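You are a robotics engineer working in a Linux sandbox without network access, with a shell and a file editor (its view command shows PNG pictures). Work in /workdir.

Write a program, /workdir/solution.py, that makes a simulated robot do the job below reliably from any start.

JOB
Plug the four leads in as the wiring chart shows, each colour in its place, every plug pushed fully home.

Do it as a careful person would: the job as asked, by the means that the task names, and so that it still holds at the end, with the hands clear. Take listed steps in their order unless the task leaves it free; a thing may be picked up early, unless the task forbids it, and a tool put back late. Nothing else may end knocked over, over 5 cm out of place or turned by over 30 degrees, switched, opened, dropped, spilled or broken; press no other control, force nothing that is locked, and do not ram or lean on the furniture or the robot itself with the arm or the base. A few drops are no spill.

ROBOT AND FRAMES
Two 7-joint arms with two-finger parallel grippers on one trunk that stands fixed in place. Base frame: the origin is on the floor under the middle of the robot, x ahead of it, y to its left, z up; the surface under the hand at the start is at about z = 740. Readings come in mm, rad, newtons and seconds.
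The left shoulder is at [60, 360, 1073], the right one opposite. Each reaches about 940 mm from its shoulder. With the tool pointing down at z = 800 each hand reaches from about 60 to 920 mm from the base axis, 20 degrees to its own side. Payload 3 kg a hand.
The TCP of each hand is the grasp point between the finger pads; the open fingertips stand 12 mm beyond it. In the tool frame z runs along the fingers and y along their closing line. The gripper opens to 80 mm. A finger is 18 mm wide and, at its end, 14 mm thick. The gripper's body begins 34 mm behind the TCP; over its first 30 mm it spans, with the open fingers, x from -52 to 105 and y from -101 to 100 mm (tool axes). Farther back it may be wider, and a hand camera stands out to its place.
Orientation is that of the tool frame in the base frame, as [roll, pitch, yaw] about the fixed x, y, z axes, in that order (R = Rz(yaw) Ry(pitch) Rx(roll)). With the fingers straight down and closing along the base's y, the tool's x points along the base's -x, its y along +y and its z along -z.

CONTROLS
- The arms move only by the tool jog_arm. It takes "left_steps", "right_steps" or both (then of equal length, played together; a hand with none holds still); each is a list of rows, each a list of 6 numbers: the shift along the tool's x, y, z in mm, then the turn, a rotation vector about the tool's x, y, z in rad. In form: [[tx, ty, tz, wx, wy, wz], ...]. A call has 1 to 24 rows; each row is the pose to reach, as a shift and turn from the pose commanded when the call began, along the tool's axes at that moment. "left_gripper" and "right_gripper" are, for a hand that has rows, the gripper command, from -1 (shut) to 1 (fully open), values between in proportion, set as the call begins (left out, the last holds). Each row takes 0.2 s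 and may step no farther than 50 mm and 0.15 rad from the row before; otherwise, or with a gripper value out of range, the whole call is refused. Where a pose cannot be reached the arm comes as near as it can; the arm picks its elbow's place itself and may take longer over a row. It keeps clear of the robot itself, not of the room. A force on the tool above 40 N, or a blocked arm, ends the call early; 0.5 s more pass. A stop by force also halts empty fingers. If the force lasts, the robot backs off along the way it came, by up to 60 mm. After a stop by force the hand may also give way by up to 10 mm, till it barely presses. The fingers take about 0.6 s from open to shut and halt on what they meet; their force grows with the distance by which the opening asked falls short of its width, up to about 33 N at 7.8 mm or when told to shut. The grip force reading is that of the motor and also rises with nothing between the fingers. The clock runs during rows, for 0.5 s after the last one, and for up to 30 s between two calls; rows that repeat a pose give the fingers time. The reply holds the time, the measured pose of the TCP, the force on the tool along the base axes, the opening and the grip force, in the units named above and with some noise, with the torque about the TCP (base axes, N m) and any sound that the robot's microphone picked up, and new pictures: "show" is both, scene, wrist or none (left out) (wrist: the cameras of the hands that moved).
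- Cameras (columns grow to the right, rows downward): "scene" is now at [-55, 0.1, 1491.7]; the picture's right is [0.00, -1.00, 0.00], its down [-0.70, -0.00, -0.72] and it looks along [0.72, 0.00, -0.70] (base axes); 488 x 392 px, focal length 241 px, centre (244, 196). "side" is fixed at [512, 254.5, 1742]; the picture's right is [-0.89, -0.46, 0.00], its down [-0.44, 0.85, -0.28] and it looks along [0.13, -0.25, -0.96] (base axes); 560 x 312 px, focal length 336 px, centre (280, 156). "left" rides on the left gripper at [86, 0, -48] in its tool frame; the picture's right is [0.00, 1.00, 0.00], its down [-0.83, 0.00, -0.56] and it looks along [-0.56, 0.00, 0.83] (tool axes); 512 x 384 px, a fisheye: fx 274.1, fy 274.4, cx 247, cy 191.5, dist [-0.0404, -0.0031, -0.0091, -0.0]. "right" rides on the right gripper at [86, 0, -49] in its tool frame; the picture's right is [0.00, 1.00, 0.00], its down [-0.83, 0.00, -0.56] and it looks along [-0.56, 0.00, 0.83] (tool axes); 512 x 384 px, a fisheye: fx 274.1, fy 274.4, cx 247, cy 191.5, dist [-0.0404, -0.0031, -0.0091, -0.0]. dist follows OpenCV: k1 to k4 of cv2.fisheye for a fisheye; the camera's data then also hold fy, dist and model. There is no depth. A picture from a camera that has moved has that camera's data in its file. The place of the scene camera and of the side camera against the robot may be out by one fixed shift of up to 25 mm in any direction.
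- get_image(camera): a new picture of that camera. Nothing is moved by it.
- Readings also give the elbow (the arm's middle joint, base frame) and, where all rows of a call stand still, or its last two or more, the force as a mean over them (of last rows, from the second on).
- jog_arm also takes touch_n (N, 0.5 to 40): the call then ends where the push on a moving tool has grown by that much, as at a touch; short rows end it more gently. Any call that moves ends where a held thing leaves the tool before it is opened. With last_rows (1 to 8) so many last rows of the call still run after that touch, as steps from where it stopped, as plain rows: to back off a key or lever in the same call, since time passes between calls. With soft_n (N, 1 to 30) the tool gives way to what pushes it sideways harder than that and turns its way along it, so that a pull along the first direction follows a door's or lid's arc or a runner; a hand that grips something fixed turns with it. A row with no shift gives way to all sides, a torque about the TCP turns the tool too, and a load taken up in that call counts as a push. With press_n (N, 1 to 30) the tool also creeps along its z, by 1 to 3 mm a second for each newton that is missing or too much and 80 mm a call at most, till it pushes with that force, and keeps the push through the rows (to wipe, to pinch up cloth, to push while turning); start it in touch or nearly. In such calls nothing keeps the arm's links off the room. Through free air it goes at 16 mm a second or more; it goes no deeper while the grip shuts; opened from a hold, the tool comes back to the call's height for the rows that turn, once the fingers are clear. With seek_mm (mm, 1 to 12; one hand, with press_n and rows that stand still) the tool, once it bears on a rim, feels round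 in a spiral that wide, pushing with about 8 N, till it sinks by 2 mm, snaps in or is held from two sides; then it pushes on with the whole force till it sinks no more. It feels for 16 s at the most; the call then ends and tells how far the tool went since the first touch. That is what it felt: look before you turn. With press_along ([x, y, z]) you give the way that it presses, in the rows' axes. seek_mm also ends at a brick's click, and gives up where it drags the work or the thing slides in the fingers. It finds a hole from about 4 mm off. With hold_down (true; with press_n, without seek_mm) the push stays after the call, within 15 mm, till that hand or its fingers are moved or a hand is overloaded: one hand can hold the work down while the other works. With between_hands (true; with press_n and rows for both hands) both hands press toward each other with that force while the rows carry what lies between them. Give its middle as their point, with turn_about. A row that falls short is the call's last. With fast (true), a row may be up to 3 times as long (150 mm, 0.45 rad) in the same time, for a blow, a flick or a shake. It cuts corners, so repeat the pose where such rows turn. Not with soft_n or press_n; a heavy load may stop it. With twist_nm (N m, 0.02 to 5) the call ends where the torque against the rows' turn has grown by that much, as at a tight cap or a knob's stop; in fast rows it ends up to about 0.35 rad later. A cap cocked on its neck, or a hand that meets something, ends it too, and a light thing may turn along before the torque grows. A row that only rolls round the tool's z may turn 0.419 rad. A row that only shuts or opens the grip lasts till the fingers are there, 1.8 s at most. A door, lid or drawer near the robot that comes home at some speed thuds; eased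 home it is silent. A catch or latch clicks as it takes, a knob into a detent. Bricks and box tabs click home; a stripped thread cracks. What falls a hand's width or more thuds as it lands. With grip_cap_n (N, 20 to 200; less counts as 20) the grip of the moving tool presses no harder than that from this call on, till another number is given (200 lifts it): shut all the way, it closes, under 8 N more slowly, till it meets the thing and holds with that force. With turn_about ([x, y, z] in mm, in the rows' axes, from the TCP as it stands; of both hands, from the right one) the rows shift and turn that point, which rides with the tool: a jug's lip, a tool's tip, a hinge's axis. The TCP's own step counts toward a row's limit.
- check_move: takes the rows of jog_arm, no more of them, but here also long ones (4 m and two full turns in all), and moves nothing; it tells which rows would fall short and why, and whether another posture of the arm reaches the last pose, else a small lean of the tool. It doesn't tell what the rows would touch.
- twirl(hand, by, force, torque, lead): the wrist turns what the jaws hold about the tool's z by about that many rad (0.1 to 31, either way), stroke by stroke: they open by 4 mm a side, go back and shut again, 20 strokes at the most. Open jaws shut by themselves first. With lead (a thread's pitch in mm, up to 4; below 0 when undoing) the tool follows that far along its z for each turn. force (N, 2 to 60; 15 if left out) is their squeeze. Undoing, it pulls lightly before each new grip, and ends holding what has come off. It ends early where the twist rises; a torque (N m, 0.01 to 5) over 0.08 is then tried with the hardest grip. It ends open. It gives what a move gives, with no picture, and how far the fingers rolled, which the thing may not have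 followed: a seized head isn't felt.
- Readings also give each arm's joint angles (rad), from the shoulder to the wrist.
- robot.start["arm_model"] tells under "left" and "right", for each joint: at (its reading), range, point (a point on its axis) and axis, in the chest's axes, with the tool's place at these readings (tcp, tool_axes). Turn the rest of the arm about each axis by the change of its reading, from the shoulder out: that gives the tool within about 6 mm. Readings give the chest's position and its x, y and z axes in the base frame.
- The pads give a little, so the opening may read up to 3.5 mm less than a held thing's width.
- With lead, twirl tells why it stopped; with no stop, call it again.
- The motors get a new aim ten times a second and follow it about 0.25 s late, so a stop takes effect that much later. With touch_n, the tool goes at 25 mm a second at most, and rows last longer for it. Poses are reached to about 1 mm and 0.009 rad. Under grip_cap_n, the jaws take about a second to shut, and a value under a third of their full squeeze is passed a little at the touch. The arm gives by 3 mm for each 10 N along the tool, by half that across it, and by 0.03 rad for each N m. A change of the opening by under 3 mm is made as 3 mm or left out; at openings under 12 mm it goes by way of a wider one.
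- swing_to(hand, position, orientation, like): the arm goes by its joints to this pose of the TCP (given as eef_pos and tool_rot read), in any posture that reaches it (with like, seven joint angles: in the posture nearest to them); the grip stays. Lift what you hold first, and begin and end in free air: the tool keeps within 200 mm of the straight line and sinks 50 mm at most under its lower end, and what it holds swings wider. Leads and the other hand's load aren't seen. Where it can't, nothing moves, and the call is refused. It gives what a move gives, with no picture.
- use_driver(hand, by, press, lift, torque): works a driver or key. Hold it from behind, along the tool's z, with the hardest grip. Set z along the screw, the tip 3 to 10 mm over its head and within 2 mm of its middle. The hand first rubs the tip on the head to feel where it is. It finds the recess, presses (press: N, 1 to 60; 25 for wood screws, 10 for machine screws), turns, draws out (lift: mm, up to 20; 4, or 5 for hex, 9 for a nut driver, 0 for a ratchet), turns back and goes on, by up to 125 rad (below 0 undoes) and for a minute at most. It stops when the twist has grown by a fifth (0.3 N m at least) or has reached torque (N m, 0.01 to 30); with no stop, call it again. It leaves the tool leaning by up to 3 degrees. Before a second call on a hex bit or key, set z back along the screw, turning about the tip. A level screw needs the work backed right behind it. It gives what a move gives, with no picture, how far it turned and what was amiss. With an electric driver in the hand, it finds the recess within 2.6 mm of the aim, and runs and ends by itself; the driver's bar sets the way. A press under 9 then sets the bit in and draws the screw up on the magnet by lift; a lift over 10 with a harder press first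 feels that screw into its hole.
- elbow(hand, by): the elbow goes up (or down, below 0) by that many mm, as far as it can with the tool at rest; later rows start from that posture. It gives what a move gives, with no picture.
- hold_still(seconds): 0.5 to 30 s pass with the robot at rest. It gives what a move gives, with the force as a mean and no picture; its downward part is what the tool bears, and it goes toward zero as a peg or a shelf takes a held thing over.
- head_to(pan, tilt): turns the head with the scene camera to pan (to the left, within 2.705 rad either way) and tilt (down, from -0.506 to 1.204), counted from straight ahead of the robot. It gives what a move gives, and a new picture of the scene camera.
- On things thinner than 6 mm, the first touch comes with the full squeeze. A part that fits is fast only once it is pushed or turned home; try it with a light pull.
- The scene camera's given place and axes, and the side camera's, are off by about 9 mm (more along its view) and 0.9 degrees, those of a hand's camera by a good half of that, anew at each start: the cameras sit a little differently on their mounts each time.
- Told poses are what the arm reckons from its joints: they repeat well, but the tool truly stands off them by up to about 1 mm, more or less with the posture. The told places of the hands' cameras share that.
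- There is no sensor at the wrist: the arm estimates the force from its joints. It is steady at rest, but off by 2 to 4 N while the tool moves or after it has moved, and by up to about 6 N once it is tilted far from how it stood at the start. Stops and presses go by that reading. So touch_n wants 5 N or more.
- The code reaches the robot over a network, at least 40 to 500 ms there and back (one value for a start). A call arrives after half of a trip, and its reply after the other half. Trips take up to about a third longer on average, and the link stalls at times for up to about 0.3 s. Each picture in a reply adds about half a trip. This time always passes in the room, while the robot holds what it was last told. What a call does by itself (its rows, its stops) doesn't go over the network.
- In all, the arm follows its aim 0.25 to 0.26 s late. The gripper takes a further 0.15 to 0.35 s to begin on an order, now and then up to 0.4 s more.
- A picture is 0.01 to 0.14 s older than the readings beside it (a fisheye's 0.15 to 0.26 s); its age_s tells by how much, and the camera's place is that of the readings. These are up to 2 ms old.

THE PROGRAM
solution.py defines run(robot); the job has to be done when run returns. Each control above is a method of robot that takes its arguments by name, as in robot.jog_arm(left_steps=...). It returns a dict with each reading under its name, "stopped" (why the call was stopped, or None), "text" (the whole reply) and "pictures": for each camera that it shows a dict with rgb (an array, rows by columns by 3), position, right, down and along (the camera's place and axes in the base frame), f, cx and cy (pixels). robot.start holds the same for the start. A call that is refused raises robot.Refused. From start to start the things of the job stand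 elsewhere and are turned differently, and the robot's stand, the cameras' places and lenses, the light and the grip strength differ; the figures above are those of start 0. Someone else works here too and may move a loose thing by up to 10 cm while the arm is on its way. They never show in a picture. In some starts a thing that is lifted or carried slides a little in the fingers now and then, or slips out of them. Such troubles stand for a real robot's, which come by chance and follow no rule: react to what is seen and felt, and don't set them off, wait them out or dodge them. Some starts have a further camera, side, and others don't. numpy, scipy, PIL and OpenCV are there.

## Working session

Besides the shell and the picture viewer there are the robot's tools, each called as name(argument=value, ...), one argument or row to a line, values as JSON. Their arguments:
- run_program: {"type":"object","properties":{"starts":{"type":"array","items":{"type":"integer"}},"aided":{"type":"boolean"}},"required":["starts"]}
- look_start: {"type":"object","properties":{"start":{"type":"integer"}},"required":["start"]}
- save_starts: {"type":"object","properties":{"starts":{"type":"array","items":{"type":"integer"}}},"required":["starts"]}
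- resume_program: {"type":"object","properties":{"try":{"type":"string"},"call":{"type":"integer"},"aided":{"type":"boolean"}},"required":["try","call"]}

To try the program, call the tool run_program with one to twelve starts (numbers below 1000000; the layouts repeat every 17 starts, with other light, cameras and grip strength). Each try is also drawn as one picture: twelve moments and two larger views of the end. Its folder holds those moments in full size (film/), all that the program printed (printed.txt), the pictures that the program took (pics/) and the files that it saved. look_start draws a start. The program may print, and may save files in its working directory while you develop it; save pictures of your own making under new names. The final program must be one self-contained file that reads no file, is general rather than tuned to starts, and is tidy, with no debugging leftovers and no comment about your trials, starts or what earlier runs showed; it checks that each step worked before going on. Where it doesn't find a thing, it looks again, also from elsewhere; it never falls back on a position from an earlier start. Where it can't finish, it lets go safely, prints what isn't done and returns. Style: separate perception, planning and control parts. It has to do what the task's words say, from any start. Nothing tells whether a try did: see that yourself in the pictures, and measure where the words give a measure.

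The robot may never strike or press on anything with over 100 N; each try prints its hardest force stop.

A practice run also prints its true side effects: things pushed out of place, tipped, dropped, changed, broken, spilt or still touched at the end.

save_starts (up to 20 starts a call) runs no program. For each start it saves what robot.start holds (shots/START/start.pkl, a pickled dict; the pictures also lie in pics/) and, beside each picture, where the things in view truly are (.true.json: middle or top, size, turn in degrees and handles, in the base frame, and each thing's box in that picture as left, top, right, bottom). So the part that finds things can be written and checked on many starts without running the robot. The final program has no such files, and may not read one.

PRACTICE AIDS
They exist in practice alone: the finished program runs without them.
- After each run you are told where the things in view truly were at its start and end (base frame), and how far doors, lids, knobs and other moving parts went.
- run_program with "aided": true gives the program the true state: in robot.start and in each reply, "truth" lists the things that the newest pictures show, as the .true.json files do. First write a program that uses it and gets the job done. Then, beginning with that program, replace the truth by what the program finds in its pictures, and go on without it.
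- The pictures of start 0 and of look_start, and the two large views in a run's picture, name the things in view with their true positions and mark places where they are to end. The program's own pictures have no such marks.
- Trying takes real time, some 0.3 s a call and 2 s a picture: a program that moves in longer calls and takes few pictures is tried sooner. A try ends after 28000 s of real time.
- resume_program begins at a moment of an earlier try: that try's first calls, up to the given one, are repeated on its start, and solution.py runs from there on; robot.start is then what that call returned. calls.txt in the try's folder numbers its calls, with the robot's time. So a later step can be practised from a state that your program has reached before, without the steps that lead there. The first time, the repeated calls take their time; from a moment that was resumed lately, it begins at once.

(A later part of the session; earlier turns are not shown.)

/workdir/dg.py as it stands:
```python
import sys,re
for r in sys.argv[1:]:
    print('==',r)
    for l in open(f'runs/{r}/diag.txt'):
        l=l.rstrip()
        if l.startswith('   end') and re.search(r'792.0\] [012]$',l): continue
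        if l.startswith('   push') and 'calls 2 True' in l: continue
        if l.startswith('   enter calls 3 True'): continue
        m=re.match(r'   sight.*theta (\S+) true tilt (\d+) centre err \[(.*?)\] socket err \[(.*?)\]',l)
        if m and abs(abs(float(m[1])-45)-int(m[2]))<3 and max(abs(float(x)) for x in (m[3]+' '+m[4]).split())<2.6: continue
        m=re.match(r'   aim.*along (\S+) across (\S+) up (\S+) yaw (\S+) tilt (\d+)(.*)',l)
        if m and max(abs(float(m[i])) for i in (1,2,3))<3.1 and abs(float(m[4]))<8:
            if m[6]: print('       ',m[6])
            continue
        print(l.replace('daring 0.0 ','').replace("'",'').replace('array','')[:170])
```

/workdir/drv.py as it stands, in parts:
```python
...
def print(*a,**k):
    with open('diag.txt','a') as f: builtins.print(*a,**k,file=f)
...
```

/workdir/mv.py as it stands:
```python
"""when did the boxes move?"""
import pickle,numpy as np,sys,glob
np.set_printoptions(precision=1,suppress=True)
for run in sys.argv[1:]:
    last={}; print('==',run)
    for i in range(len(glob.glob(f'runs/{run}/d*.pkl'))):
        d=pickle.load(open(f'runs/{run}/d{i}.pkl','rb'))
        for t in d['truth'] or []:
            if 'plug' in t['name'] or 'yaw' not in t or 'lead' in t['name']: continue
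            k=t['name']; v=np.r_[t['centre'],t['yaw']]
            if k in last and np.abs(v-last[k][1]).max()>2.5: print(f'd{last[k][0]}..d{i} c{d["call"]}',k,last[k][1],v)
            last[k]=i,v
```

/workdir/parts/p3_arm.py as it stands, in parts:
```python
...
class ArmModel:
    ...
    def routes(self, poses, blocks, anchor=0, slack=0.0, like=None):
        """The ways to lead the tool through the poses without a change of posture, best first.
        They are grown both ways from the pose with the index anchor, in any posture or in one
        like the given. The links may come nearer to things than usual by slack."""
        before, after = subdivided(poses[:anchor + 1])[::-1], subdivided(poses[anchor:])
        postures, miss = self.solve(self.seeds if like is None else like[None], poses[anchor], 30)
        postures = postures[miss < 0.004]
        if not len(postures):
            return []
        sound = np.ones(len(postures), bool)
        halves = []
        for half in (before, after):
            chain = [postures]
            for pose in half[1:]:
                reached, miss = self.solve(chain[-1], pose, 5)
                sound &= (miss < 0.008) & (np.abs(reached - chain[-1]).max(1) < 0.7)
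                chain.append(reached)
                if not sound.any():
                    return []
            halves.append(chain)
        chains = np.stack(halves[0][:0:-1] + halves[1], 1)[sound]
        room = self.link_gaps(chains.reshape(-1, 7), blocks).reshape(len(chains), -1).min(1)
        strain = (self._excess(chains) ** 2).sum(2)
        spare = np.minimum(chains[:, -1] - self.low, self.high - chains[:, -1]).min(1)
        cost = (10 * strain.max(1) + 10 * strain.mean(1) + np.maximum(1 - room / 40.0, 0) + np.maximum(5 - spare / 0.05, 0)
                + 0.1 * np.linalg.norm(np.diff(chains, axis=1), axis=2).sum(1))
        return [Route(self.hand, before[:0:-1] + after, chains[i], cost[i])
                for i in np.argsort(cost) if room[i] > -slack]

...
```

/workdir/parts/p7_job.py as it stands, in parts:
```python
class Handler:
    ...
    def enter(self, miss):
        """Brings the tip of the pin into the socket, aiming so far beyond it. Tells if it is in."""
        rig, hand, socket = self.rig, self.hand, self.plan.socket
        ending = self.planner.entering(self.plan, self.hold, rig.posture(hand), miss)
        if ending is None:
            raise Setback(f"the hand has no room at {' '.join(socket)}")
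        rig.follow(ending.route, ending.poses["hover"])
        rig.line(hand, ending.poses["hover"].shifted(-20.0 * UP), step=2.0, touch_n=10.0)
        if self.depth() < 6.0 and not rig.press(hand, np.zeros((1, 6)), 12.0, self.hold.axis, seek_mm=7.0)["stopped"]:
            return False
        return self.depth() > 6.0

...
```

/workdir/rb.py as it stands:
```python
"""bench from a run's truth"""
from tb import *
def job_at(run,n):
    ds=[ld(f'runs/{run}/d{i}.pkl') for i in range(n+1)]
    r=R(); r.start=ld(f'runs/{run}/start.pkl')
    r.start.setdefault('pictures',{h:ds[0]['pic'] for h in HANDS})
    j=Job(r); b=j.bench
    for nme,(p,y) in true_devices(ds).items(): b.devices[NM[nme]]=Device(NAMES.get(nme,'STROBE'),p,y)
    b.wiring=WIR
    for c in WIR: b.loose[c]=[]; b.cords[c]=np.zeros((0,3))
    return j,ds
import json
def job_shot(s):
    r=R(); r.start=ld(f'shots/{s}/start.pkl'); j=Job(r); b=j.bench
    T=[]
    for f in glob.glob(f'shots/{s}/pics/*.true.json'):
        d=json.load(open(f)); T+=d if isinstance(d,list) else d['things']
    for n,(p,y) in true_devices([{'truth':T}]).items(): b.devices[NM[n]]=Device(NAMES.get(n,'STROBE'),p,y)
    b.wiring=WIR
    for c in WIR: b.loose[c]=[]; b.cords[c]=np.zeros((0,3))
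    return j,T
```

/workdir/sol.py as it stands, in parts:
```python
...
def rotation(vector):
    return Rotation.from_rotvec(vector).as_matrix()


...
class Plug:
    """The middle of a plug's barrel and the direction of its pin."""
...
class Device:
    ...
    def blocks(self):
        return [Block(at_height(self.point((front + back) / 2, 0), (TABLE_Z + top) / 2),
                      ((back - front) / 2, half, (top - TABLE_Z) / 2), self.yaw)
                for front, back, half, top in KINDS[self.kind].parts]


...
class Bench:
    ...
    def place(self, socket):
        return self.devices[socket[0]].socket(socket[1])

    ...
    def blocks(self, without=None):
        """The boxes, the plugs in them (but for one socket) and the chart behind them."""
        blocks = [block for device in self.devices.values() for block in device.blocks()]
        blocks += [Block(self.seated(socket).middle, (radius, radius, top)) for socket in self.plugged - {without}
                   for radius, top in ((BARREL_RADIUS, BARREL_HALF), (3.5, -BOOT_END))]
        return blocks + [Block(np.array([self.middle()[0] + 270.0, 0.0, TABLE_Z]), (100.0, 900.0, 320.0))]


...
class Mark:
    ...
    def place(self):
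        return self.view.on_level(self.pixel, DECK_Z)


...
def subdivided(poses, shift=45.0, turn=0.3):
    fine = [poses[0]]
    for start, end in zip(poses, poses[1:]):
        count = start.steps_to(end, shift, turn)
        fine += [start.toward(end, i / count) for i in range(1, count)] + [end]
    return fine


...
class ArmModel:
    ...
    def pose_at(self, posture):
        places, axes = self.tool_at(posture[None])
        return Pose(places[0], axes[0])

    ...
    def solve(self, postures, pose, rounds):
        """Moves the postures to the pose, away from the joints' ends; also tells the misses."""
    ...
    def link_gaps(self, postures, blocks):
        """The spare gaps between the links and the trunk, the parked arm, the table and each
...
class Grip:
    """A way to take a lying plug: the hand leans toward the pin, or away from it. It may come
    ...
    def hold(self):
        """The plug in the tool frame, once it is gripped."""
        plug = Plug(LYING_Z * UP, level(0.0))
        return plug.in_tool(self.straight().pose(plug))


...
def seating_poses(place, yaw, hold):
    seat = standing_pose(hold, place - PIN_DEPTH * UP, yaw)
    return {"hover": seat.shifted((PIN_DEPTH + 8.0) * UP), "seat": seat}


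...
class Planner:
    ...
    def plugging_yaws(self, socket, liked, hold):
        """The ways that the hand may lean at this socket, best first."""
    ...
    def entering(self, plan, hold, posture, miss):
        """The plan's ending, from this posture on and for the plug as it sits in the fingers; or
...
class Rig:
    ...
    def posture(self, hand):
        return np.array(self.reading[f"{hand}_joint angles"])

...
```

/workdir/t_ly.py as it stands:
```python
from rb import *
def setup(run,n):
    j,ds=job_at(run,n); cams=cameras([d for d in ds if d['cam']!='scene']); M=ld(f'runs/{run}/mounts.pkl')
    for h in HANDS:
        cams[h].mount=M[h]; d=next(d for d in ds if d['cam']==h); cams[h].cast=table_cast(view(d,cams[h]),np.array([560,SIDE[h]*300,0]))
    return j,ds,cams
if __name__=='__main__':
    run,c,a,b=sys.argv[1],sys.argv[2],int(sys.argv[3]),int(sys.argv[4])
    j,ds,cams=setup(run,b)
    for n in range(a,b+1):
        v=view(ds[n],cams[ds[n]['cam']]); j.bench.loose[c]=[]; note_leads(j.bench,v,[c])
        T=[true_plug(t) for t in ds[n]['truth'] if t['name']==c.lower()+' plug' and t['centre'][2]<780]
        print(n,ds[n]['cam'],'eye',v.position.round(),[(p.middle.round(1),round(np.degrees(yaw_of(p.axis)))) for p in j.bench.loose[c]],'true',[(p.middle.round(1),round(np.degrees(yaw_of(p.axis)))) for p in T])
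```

run_program(
  starts=[22,29,31,32,33,19],
  aided=true,
)

```text
start 22: the program ran to its end; ended at 665 s after 393 calls; force stops 1, the hardest at 40 N; side effects: none; picture: runs/024_start22/film.png
truly, at the start (base frame, mm): yellow lead middle [445.0, 171.0, 743.0]; yellow plug middle [530.0, 245.0, 747.0], turned -81.0 degrees; yellow plug middle [549.0, 126.0, 747.0], turned -81.0 degrees; red lead middle [526.0, -300.0, 743.0]; red plug middle [623.0, -242.0, 747.0], turned -91.0 degrees; red plug middle [620.0, -362.0, 747.0], turned -91.0 degrees; blue lead middle [479.0, 380.0, 743.0]; blue plug middle [575.0, 439.0, 747.0], turned -91.0 degrees; blue plug middle [574.0, 319.0, 747.0], turned -91.0 degrees; green lead middle [508.0, -14.0, 743.0]; green plug middle [621.0, -28.0, 747.0], turned -129.0 degrees; green plug middle [545.0, -121.0, 747.0], turned -129.0 degrees; strobe controller middle [744.0, 272.0, 762.0], turned -85.0 degrees; second strobe middle [778.0, -96.0, 799.0], turned -91.0 degrees; third strobe middle [752.0, -283.0, 799.0], turned -91.0 degrees; first strobe middle [751.0, 73.0, 799.0], turned -89.0 degrees
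truly, at the end (base frame, mm): yellow lead middle [733.0, 363.0, 887.0]; yellow plug middle [699.0, 308.0, 792.0], turned 126.0 degrees; yellow plug middle [737.0, 422.0, 792.0], turned 58.0 degrees; red lead middle [699.0, 198.0, 825.0]; red plug middle [705.0, 229.0, 792.0], turned 124.0 degrees; red plug middle [708.0, 112.0, 792.0], turned 42.0 degrees; blue lead middle [719.0, -21.0, 888.0]; blue plug middle [737.0, -55.0, 792.0], turned 143.0 degrees; blue plug middle [708.0, 32.0, 792.0], turned 57.0 degrees; green lead middle [726.0, -197.0, 888.0]; green plug middle [710.0, -242.0, 792.0], turned 119.0 degrees; green plug middle [735.0, -135.0, 792.0], turned 57.0 degrees
All leads are plugged in as the chart shows.
DONE 8 t 664.6 calls 392 pics 78

start 29: the program ran to its end; ended at 614 s after 395 calls; force stops 1, the hardest at 40 N; side effects: none; picture: runs/024_start29/film.png
truly, at the start (base frame, mm): yellow lead middle [508.0, 25.0, 743.0]; yellow plug middle [582.0, 111.0, 747.0], turned -73.0 degrees; yellow plug middle [618.0, -4.0, 747.0], turned -73.0 degrees; red lead middle [446.0, -316.0, 743.0]; red plug middle [517.0, -229.0, 747.0], turned -71.0 degrees; red plug middle [556.0, -342.0, 747.0], turned -71.0 degrees; blue lead middle [475.0, 285.0, 743.0]; blue plug middle [585.0, 310.0, 747.0], turned -109.0 degrees; blue plug middle [545.0, 196.0, 747.0], turned -109.0 degrees; green lead middle [483.0, -129.0, 743.0]; green plug middle [575.0, -63.0, 747.0], turned -86.0 degrees; green plug middle [583.0, -183.0, 747.0], turned -86.0 degrees; strobe controller middle [783.0, 218.0, 762.0], turned -90.0 degrees; second strobe middle [749.0, -168.0, 799.0], turned -102.0 degrees; third strobe middle [757.0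, -359.0, 799.0], turned -99.0 degrees; first strobe middle [775.0, 21.0, 799.0], turned -90.0 degrees
truly, at the end (base frame, mm): yellow lead middle [747.0, 304.0, 888.0]; yellow plug middle [740.0, 258.0, 792.0], turned 126.0 degrees; yellow plug middle [742.0, 369.0, 792.0], turned 57.0 degrees; red lead middle [737.0, 110.0, 888.0]; red plug middle [732.0, 60.0, 792.0], turned 133.0 degrees; red plug middle [741.0, 178.0, 792.0], turned 42.0 degrees; blue lead middle [715.0, -100.0, 826.0]; blue plug middle [733.0, -20.0, 792.0], turned 127.0 degrees; blue plug middle [715.0, -120.0, 792.0], turned 58.0 degrees; green lead middle [704.0, -228.0, 825.0]; green plug middle [699.0, -198.0, 792.0], turned 123.0 degrees; green plug middle [721.0, -312.0, 792.0], turned 43.0 degrees
All leads are plugged in as the chart shows.
DONE 8 t 613.8 calls 394 pics 79

start 31: the program ran to its end; ended at 734 s after 425 calls; force stops 0; side effects: none; picture: runs/024_start31/film.png
truly, at the start (base frame, mm): yellow lead middle [568.0, 178.0, 743.0]; yellow plug middle [677.0, 207.0, 747.0], turned -107.0 degrees; yellow plug middle [642.0, 92.0, 747.0], turned -107.0 degrees; red lead middle [519.0, -242.0, 743.0]; red plug middle [631.0, -254.0, 747.0], turned -128.0 degrees; red plug middle [557.0, -348.0, 747.0], turned -128.0 degrees; blue lead middle [580.0, 373.0, 743.0]; blue plug middle [670.0, 442.0, 747.0], turned -85.0 degrees; blue plug middle [681.0, 322.0, 747.0], turned -85.0 degrees; green lead middle [549.0, -117.0, 743.0]; green plug middle [640.0, -50.0, 747.0], turned -86.0 degrees; green plug middle [648.0, -170.0, 747.0], turned -86.0 degrees; foot switch middle [807.0, 413.0, 768.0], turned -99.0 degrees; second strobe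 middle [813.0, -114.0, 799.0], turned -91.0 degrees; strobe controller middle [832.0, 267.0, 762.0], turned -86.0 degrees; first strobe middle [803.0, 78.0, 799.0], turned -87.0 degrees
truly, at the end (base frame, mm): yellow lead middle [777.0, 352.0, 887.0]; yellow plug middle [787.0, 304.0, 792.0], turned 147.0 degrees; yellow plug middle [765.0, 420.0, 792.0], turned 57.0 degrees; red lead middle [778.0, 180.0, 888.0]; red plug middle [759.0, 116.0, 792.0], turned 112.0 degrees; red plug middle [793.0, 224.0, 792.0], turned 42.0 degrees; blue lead middle [763.0, 14.0, 833.0]; blue plug middle [763.0, 36.0, 792.0], turned 122.0 degrees; blue plug middle [771.0, -73.0, 792.0], turned 38.0 degrees; green lead middle [767.0, -179.0, 831.0]; green plug middle [770.0, -153.0, 792.0], turned 133.0 degrees; green plug middle [782.0, -264.0, 792.0], turned 49.0 degrees
All leads are plugged in as the chart shows.
DONE 8 t 733.3 calls 424 pics 80

start 32: the program ran to its end; ended at 645 s after 374 calls; force stops 0; side effects: none; picture: runs/024_start32/film.png
truly, at the start (base frame, mm): yellow lead middle [527.0, 1.0, 743.0]; yellow plug middle [626.0, 54.0, 747.0], turned -94.0 degrees; yellow plug middle [618.0, -66.0, 747.0], turned -94.0 degrees; red lead middle [448.0, -357.0, 743.0]; red plug middle [520.0, -270.0, 747.0], turned -72.0 degrees; red plug middle [557.0, -384.0, 747.0], turned -72.0 degrees; blue lead middle [532.0, 255.0, 743.0]; blue plug middle [602.0, 344.0, 747.0], turned -71.0 degrees; blue plug middle [642.0, 231.0, 747.0], turned -70.0 degrees; green lead middle [551.0, -160.0, 743.0]; green plug middle [655.0, -115.0, 747.0], turned -99.0 degrees; green plug middle [637.0, -234.0, 747.0], turned -99.0 degrees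; strobe controller middle [812.0, 172.0, 762.0], turned -89.0 degrees; foot switch middle [814.0, 317.0, 768.0], turned -82.0 degrees; first strobe middle [798.0, -30.0, 799.0], turned -96.0 degrees
truly, at the end (base frame, mm): yellow lead middle [774.0, 252.0, 888.0]; yellow plug middle [769.0, 212.0, 792.0], turned 150.0 degrees; yellow plug middle [771.0, 312.0, 792.0], turned 58.0 degrees; red lead middle [771.0, 84.0, 886.0]; red plug middle [759.0, 14.0, 792.0], turned 92.0 degrees; red plug middle [770.0, 132.0, 792.0], turned 41.0 degrees; blue lead middle [756.0, -129.0, 888.0]; blue plug middle [758.0, -177.0, 792.0], turned 139.0 degrees; blue plug middle [751.0, -65.0, 792.0], turned 57.0 degrees; green lead middle [764.0, -286.0, 834.0]; green plug middle [754.0, -257.0, 792.0], turned 122.0 degrees; green plug middle [786.0, -371.0, 792.0], turned 39.0 degrees
All leads are plugged in as the chart shows.
DONE 8 t 644.5 calls 373 pics 75

start 33: the program ran to its end; ended at 554 s after 347 calls; force stops 1, the hardest at 40 N; side effects: none; picture: runs/024_start33/film.png
truly, at the start (base frame, mm): yellow lead middle [543.0, 189.0, 745.0]; yellow plug middle [651.0, 210.0, 747.0], turned -111.0 degrees; yellow plug middle [614.0, 101.0, 747.0], turned -110.0 degrees; red lead middle [560.0, -155.0, 743.0]; red plug middle [672.0, -138.0, 747.0], turned -113.0 degrees; red plug middle [624.0, -248.0, 747.0], turned -113.0 degrees; blue lead middle [629.0, 551.0, 743.0]; blue plug middle [741.0, 564.0, 747.0], turned -115.0 degrees; blue plug middle [690.0, 456.0, 747.0], turned -115.0 degrees; green lead middle [500.0, 112.0, 743.0]; green plug middle [605.0, 155.0, 747.0], turned -99.0 degrees; green plug middle [585.0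, 38.0, 747.0], turned -99.0 degrees; strobe controller middle [800.0, 318.0, 762.0], turned -90.0 degrees; foot switch middle [830.0, 466.0, 768.0], turned -87.0 degrees
truly, at the end (base frame, mm): yellow lead middle [777.0, 402.0, 888.0]; yellow plug middle [758.0, 358.0, 792.0], turned 121.0 degrees; yellow plug middle [788.0, 464.0, 792.0], turned 52.0 degrees; red lead middle [756.0, 211.0, 888.0]; red plug middle [753.0, 159.0, 792.0], turned 164.0 degrees; red plug middle [758.0, 278.0, 792.0], turned 52.0 degrees; blue lead middle [789.0, 23.0, 887.0]; blue plug middle [778.0, -25.0, 792.0], turned 134.0 degrees; blue plug middle [769.0, 81.0, 792.0], turned 91.0 degrees; green lead middle [792.0, -126.0, 833.0]; green plug middle [783.0, -104.0, 792.0], turned 127.0 degrees; green plug middle [820.0, -208.0, 792.0], turned 57.0 degrees
All leads are plugged in as the chart shows.
DONE 8 t 553.9 calls 346 pics 73

start 19: the program ran to its end; ended at 717 s after 449 calls; force stops 1, the hardest at 43 N; side effects: none; picture: runs/024_start19/film.png
truly, at the start (base frame, mm): yellow lead middle [534.0, 0.0, 743.0]; yellow plug middle [617.0, 77.0, 747.0], turned -79.0 degrees; yellow plug middle [639.0, -41.0, 747.0], turned -79.0 degrees; red lead middle [538.0, -414.0, 743.0]; red plug middle [621.0, -337.0, 747.0], turned -79.0 degrees; red plug middle [644.0, -455.0, 747.0], turned -79.0 degrees; blue lead middle [505.0, 252.0, 743.0]; blue plug middle [613.0, 284.0, 747.0], turned -105.0 degrees; blue plug middle [582.0, 168.0, 747.0], turned -105.0 degrees; green lead middle [475.0, -182.0, 743.0]; green plug middle [515.0, -76.0, 747.0], turned -53.0 degrees; green plug middle [588.0, -172.0, 747.0], turned -53.0 degrees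; strobe controller middle [788.0, 168.0, 762.0], turned -88.0 degrees; foot switch middle [838.0, 306.0, 768.0], turned -88.0 degrees
truly, at the end (base frame, mm): yellow lead middle [767.0, 266.0, 888.0]; yellow plug middle [742.0, 208.0, 792.0], turned 127.0 degrees; yellow plug middle [795.0, 304.0, 792.0], turned 15.0 degrees; red lead middle [752.0, 97.0, 825.0]; red plug middle [744.0, 128.0, 792.0], turned 128.0 degrees; red plug middle [779.0, 14.0, 792.0], turned 48.0 degrees; blue lead middle [748.0, -91.0, 828.0]; blue plug middle [764.0, -64.0, 792.0], turned 121.0 degrees; blue plug middle [760.0, -175.0, 792.0], turned 73.0 degrees; green lead middle [767.0, -274.0, 834.0]; green plug middle [760.0, -255.0, 792.0], turned 127.0 degrees; green plug middle [802.0, -352.0, 792.0], turned 87.0 degrees
Setback: the hand has no room at STROBE 3 IN
All leads are plugged in as the chart shows.
DONE 8 t 717.3 calls 448 pics 84
```

```bash
cd /workdir; cp -r parts parts_024; python3 dg.py 024_start22 024_start29 024_start31 024_start32 024_start33 024_start19 | grep -v "^   sight.*theta" ; python3 mv.py 024_start22 024_start29 024_start31 024_start32 024_start33 024_start19
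```

```text
== 024_start22
[c35 d11] wiring ok True True
[c35 d11] GREEN lean 0.79 skew 0.00 (STROBE 2, LINK) left cost 1.3 yaw -0.60 t 68.1
[c74 d19] GREEN lean 0.52 skew 0.00 (STROBE 3, IN) right cost 4.0 yaw -0.30 t 134.0
   aim [c86 d21] err along 1.7 across 0.6 up 1.0 yaw 9 tilt 82 rel [-134.  -30.] dir 138
   push [c104 d24] from 8.5 to 30.4 calls 3 True [-1.4 -1.  20.9]
[c107 d25] BLUE lean 0.79 skew 0.00 (STROBE 1, LINK) left cost 3.8 yaw -0.60 t 192.3
[c152 d33] BLUE lean -0.30 skew 0.00 (move, False, ([-233.,  -57.])) right cost 0.2 yaw 0.64 t 267.2
         rel [-100.  -42.] dir 148
[c179 d36] BLUE lean 0.79 skew 0.00 (STROBE 2, IN) right cost 0.8 yaw 0.15 t 313.0
         rel [-152.  -47.] dir 152
[c206 d42] YELLOW lean 0.79 skew 0.00 (PEDAL, OUT) left cost 2.3 yaw -0.60 t 352.9
[c247 d50] YELLOW lean 0.79 skew -0.50 (CONTROL, PEDAL) left cost 1.7 yaw 0.15 t 420.2
   aim [c255 d52] err along -0.4 across 0.3 up 2.0 yaw 8 tilt 80 rel [-152.  -50.] dir 152
   push [c274 d55] from 9.4 to 32.2 calls 3 True [-0.7  2.3 19.5]
[c277 d56] RED lean 0.79 skew 0.00 (CONTROL, OUT) right cost 1.3 yaw 0.60 t 475.1
[c325 d64] RED lean -0.30 skew 0.00 (move, False, ([-239.,  -57.])) left cost 0.1 yaw 0.23 t 558.2
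         rel [-124.   29.] dir -138
[c347 d67] RED lean 0.79 skew 0.00 (STROBE 1, IN) left cost 1.0 yaw -0.15 t 593.3
         rel [-157.  -24.] dir -126
All leads are plugged in as the chart shows.
heights [0.5, 1.2, 0.4, 1.1, 0.4, 0.5, 1.6, -0.0, 2.0, 1.0, -5.3, 1.7, 2.0, 1.1, 0.6, 0.4]
DONE 8 t 664.6 calls 392 pics 78
== 024_start29
[c34 d11] wiring ok True True
[c34 d11] YELLOW lean 0.79 skew 0.00 (PEDAL, OUT) left cost 1.7 yaw -0.60 t 61.6
[c71 d19] RED lean 0.79 skew -0.50 (CONTROL, OUT) left cost 3.9 yaw -0.75 t 119.7
[c110 d27] RED lean 0.52 skew 0.00 (STROBE 1, IN) left cost 3.1 yaw -0.15 t 178.6
         rel [-129.  -42.] dir 142
[c139 d33] GREEN lean 0.79 skew 0.00 (STROBE 2, LINK) right cost 2.0 yaw 0.60 t 220.3
[c183 d41] GREEN lean -0.30 skew 0.00 (move, False, ([-241.,  -25.])) right cost 0.2 yaw 0.10 t 289.8
         rel [-111.   51.] dir -151
[c208 d44] GREEN lean 0.79 skew -0.25 (STROBE 3, IN) right cost 1.2 yaw -0.00 t 328.1
         rel [-155.   -5.] dir -134
[c244 d51] BLUE lean 0.79 skew 0.00 (STROBE 2, IN) left cost 4.2 yaw -0.60 t 382.2
[c282 d58] YELLOW lean 0.65 skew 0.00 (CONTROL, PEDAL) left cost 1.6 yaw -0.15 t 440.9
         rel [-132.  -79.] dir 160
[c319 d65] BLUE lean -0.30 skew 0.00 (move, False, ([-244.,   41.])) right cost 0.1 yaw -0.16 t 497.6
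   aim [c332 d67] err along -1.1 across 0.2 up 1.0 yaw 12 tilt 81 rel [-113.   -3.] dir 125
[c345 d68] BLUE lean 0.79 skew 0.00 (STROBE 1, LINK) right cost 1.0 yaw -0.00 t 539.0
         rel [-188.   16.] dir 142
All leads are plugged in as the chart shows.
heights [1.4, 1.5, 2.0, 1.4, 1.5, 1.5, 1.3, 1.5, 1.7, 1.7, 1.1, 0.7, 1.1, 1.3, 1.9, 1.5]
DONE 8 t 613.8 calls 394 pics 79
== 024_start31
[c35 d11] wiring ok True True
[c35 d11] GREEN lean 0.79 skew 0.00 (STROBE 2, LINK) right cost 3.2 yaw 0.60 t 65.7
[c79 d19] GREEN lean 0.52 skew -0.50 (STROBE 3, IN) right cost 1.3 yaw 0.60 t 143.9
         rel [-110.   25.] dir -136
[c107 d25] BLUE lean -0.30 skew 0.00 (move, False, ([628., -19.])) left cost 0.5 yaw -3.14 t 189.5
[c135 d27] YELLOW lean 0.79 skew 0.00 (PEDAL, OUT) left cost 2.8 yaw -0.60 t 241.8
[c176 d35] YELLOW lean -0.30 skew 0.00 (move, False, ([-219., -116.])) left cost 0.5 yaw 0.49 t 307.5
   aim [c185 d37] err along -0.4 across 0.1 up 1.0 yaw 13 tilt 82 rel [-105.  -19.] dir 129
[c199 d38] YELLOW lean 0.79 skew 0.25 (CONTROL, PEDAL) left cost 3.0 yaw -0.00 t 347.5
         rel [-120.  -81.] dir 163
[c228 d44] BLUE lean 0.79 skew 0.00 (STROBE 1, LINK) right cost 2.2 yaw 0.60 t 392.8
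[c272 d52] BLUE lean 0.52 skew 0.00 (STROBE 2, IN) left cost 0.7 yaw -0.15 t 467.2
   aim [c286 d54] err along 1.8 across 0.3 up 1.0 yaw -8 tilt 83 rel [-126.   43.] dir -144
   push [c305 d57] from 8.5 to 29.5 calls 3 True [-1.8 -0.1 19.8]
[c308 d58] RED lean 0.79 skew 0.00 (STROBE 1, IN) right cost 1.0 yaw 0.30 t 532.5
[c352 d66] RED lean -0.30 skew 0.00 (move, False, ([-246.,   18.])) left cost 0.1 yaw -0.07 t 610.4
         rel [-91.  35.] dir -148
[c378 d69] RED lean 0.79 skew 0.00 (CONTROL, OUT) left cost 0.7 yaw -0.15 t 658.7
         rel [-154.   46.] dir -150
All leads are plugged in as the chart shows.
heights [-0.0, 0.3, 1.2, 1.6, 0.1, 1.7, 0.1, 1.4, 0.8, 1.0, 1.0, 2.4, 3.8, 1.1, 1.2, 2.1]
DONE 8 t 733.3 calls 424 pics 80
== 024_start32
[c34 d11] wiring ok True True
[c34 d11] GREEN lean 0.79 skew 0.00 (STROBE 2, LINK) right cost 1.6 yaw 0.60 t 66.2
[c74 d19] GREEN lean 0.52 skew -0.50 (STROBE 3, IN) right cost 3.7 yaw 0.15 t 136.3
         rel [-117.   37.] dir -140
[c105 d25] BLUE lean 0.79 skew 0.00 (STROBE 1, LINK) left cost 1.1 yaw -0.60 t 184.3
[c150 d33] BLUE lean 0.52 skew 0.25 (STROBE 2, IN) right cost 3.0 yaw -0.15 t 258.7
         rel [-115.  -55.] dir 147
[c181 d39] YELLOW lean 0.79 skew 0.00 (PEDAL, OUT) left cost 1.6 yaw -0.60 t 311.7
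[c223 d47] YELLOW lean 0.52 skew 0.25 (CONTROL, PEDAL) left cost 3.2 yaw 0.15 t 381.4
   aim [c230 d49] err along 0.5 across 0.1 up 1.0 yaw 10 tilt 82 rel [-121.   -8.] dir 132
[c250 d53] RED lean 0.79 skew 0.50 (STROBE 1, IN) right cost 5.7 yaw 0.15 t 422.0
[c299 d61] RED lean -0.79 skew 0.00 (move, False, ([-231.,   61.])) left cost 0.9 yaw -1.05 t 519.4
         rel [-68.  42.] dir -155
[c327 d64] RED lean 0.79 skew 0.00 (CONTROL, OUT) left cost 1.0 yaw -0.15 t 569.3
         rel [-171.   59.] dir -168
All leads are plugged in as the chart shows.
heights [1.4, 1.6, 1.5, 2.1, 1.0, 1.4, 1.8, 1.0, 0.8, 0.3, 0.7, 0.8, 0.3, 0.8, 1.5, 2.0]
DONE 8 t 644.5 calls 373 pics 75
== 024_start33
[c35 d11] wiring ok True True
[c35 d11] YELLOW lean 0.79 skew 0.00 (PEDAL, OUT) left cost 2.0 yaw -0.60 t 64.2
[c73 d19] RED lean 0.79 skew 0.00 (CONTROL, OUT) left cost 2.1 yaw -0.60 t 124.0
[c112 d27] RED lean 0.52 skew 0.25 (STROBE 1, IN) left cost 3.7 yaw 0.15 t 185.9
         rel [-116.  -26.] dir 148
[c139 d33] GREEN lean 0.79 skew 0.00 (STROBE 2, LINK) right cost 1.6 yaw 0.60 t 224.5
[c183 d41] GREEN lean 0.52 skew -0.25 (STROBE 3, IN) right cost 3.4 yaw 0.30 t 294.6
         rel [-122.   28.] dir -136
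   enter calls 4 True depth 18.4
[c223 d48] BLUE lean 0.79 skew 0.00 (STROBE 1, LINK) left cost 2.7 yaw -0.00 t 356.6
[c263 d55] YELLOW lean 0.65 skew 0.25 (CONTROL, PEDAL) left cost 1.0 yaw -0.15 t 422.1
         rel [-146.  -21.] dir 136
[c300 d62] BLUE lean 0.52 skew 0.25 (STROBE 2, IN) left cost 2.7 yaw -0.00 t 479.3
   aim [c307 d64] err along 0.1 across 0.3 up 1.0 yaw 8 tilt 81 rel [-118.  -68.] dir 160
All leads are plugged in as the chart shows.
heights [0.4, -0.1, 1.2, 1.1, 1.6, 0.5, 0.2, 0.8, 0.6, 1.0, 0.7, 0.8, 1.3, 1.2, 1.1, -1.0]
DONE 8 t 553.9 calls 346 pics 73
== 024_start19
[c35 d11] wiring ok True True
[c35 d11] GREEN lean 0.79 skew 0.00 (STROBE 2, LINK) right cost 3.0 yaw 0.60 t 60.9
[c76 d19] GREEN lean 0.52 skew -0.25 (STROBE 3, IN) right cost 3.7 yaw 0.15 t 127.9
         rel [-116.   22.] dir -134
[c110 d24] Setback: the hand has no room at STROBE 3 IN
[c113 d25] GREEN lean 0.52 skew 0.50 (STROBE 3, IN) right cost 4.1 yaw 0.15 t 172.4
   aim [c120 d27] err along 0.1 across 0.1 up -7.8 yaw -4 tilt 81 rel [-121.   11.] dir 170
   push [c141 d30] from 9.0 to 29.9 calls 3 True [-2.7 -0.6 20.8]
[c144 d31] BLUE lean 0.79 skew 0.25 (STROBE 1, LINK) right cost 1.2 yaw 0.60 t 223.0
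[c189 d39] BLUE lean -0.30 skew 0.00 (move, False, ([-225.,  -50.])) left cost 0.1 yaw -0.58 t 289.8
         rel [-101.  139.] dir 168
[c216 d42] BLUE lean 0.79 skew 0.00 (STROBE 2, IN) right cost 0.7 yaw 0.15 t 333.1
         rel [-172.  -40.] dir -129
[c251 d48] YELLOW lean 0.79 skew 0.00 (CONTROL, PEDAL) right cost 1.1 yaw 0.60 t 395.7
   push [c289 d54] from 9.6 to 29.8 calls 5 True [-3.1 -2.6 21.2]
[c299 d56] YELLOW lean 0.65 skew -0.25 (PEDAL, OUT) left cost 1.3 yaw -0.30 t 488.9
         rel [-123.   34.] dir -151
[c329 d62] RED lean 0.79 skew 0.00 (CONTROL, OUT) right cost 2.0 yaw 0.60 t 530.0
   push [c368 d68] from 9.6 to 29.6 calls 3 True [-4.7 -3.5 20.3]
[c376 d70] RED lean -0.30 skew 0.00 (move, False, ([-228.,  -84.])) left cost 0.1 yaw 0.75 t 608.1
         rel [-122.   32.] dir -139
[c402 d73] RED lean 0.79 skew 0.00 (STROBE 1, IN) left cost 0.6 yaw -0.00 t 648.1
         rel [-163.  -42.] dir -123
All leads are plugged in as the chart shows.
heights [-0.1, 1.0, -0.5, -2.0, 0.1, 0.3, -0.6, 0.9, 0.9, -0.4, -1.6, 2.5, 1.2, -0.3, 0.5, 0.9]
DONE 8 t 717.3 calls 448 pics 84
== 024_start22
== 024_start29
== 024_start31
== 024_start32
== 024_start33
== 024_start19
```

```bash
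cd /workdir && sed -n '/^\[c76/,/^\[c113/p' runs/024_start19/diag.txt | cut -c1-200; cat > t_en.py <<'E'
from t_ly import *
import re
j,ds,cams=setup('024_start19',24); b=j.bench; b.plugged={('STROBE 2','LINK')}
d=ds[24]; q=np.array(d['state']['right_joint angles']); m=j.rig.models['right']; print(q)
for dth in (0,.06,.1):
  g=Grip(0.52); h=g.hold(); ax=rotation([0,dth,0])@h.axis; hold=Plug(h.middle,ax); print(np.degrees(np.arctan2(ax[0],ax[2])))
  sock=('STROBE 3','IN')
  for yaw in j.planner.plugging_yaws(sock,.15,hold):
    e=seating_poses(b.place(sock),yaw,hold); P=subdivided([m.pose_at(q),*e.values()]); x=q[None]
    out=[]
    for p in P: x,miss=m.solve(x,p,30 if p is P[0] else 5); out.append(miss[0])
    print(round(yaw,2),x[0],np.max(out).round(3),m.link_gaps(x,b.blocks(sock)).min().round(),m.link_gaps(x,b.blocks(sock)).argmin())
E
python3 t_en.py
```

```text
[c76 d19] GREEN lean 0.52 skew -0.25 ('STROBE 3', 'IN') right cost 3.7 yaw 0.15 daring 0.0 t 127.9
   aim [c84 d21] err along 2.3 across 1.1 up 0.0 yaw -1 tilt 90 rel [-116.   22.] dir -134
   sight [c99 d24] theta 63.1 true tilt 17 centre err [-0.   0.2  1. ] socket err [2.3 0.1] w 13.3
[c110 d24] Setback: the hand has no room at STROBE 3 IN
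[c113 d25] GREEN lean 0.52 skew 0.50 ('STROBE 3', 'IN') right cost 4.1 yaw 0.15 daring 0.0 t 172.4
[ 0.59  0.7  -0.56  1.84  2.07  0.29 -1.84]
60.206194653197194
0.15 [ 0.61  0.97 -0.65  1.7   2.73  0.55 -2.29] 0.0 49.0 5
63.643941423982135
0.15 [ 0.62  0.97 -0.67  1.73  2.78  0.62 -2.36] 0.033 45.0 5
65.93577260450543
0.15 [ 0.61  0.97 -0.66  1.75  2.78  0.66 -2.41] 0.086 42.0 5
```

```bash
cd /workdir && python3 - <<'E'
def sub(p,a,b,n=1):
    s=open(p).read(); assert s.count(a)>=1,(p,a); open(p,'w').write(s.replace(a,b))
sub('parts/p7_job.py','''        ending = self.planner.entering(self.plan, self.hold, rig.posture(hand), miss)
        if ending is None:
''','''        ending = self.planner.entering(self.plan, self.hold, rig.posture(hand), miss)
        if ending is None:
            self.planner.daring = 1.0
            ending = self.planner.entering(self.plan, self.hold, rig.posture(hand), miss)
        if ending is None:
''')
sub('parts/p3_arm.py','np.maximum(5 - spare / 0.05, 0)','np.maximum(7 - spare / 0.035, 0)')
E
bash use_drv.sh
```

```text
(no output)
```

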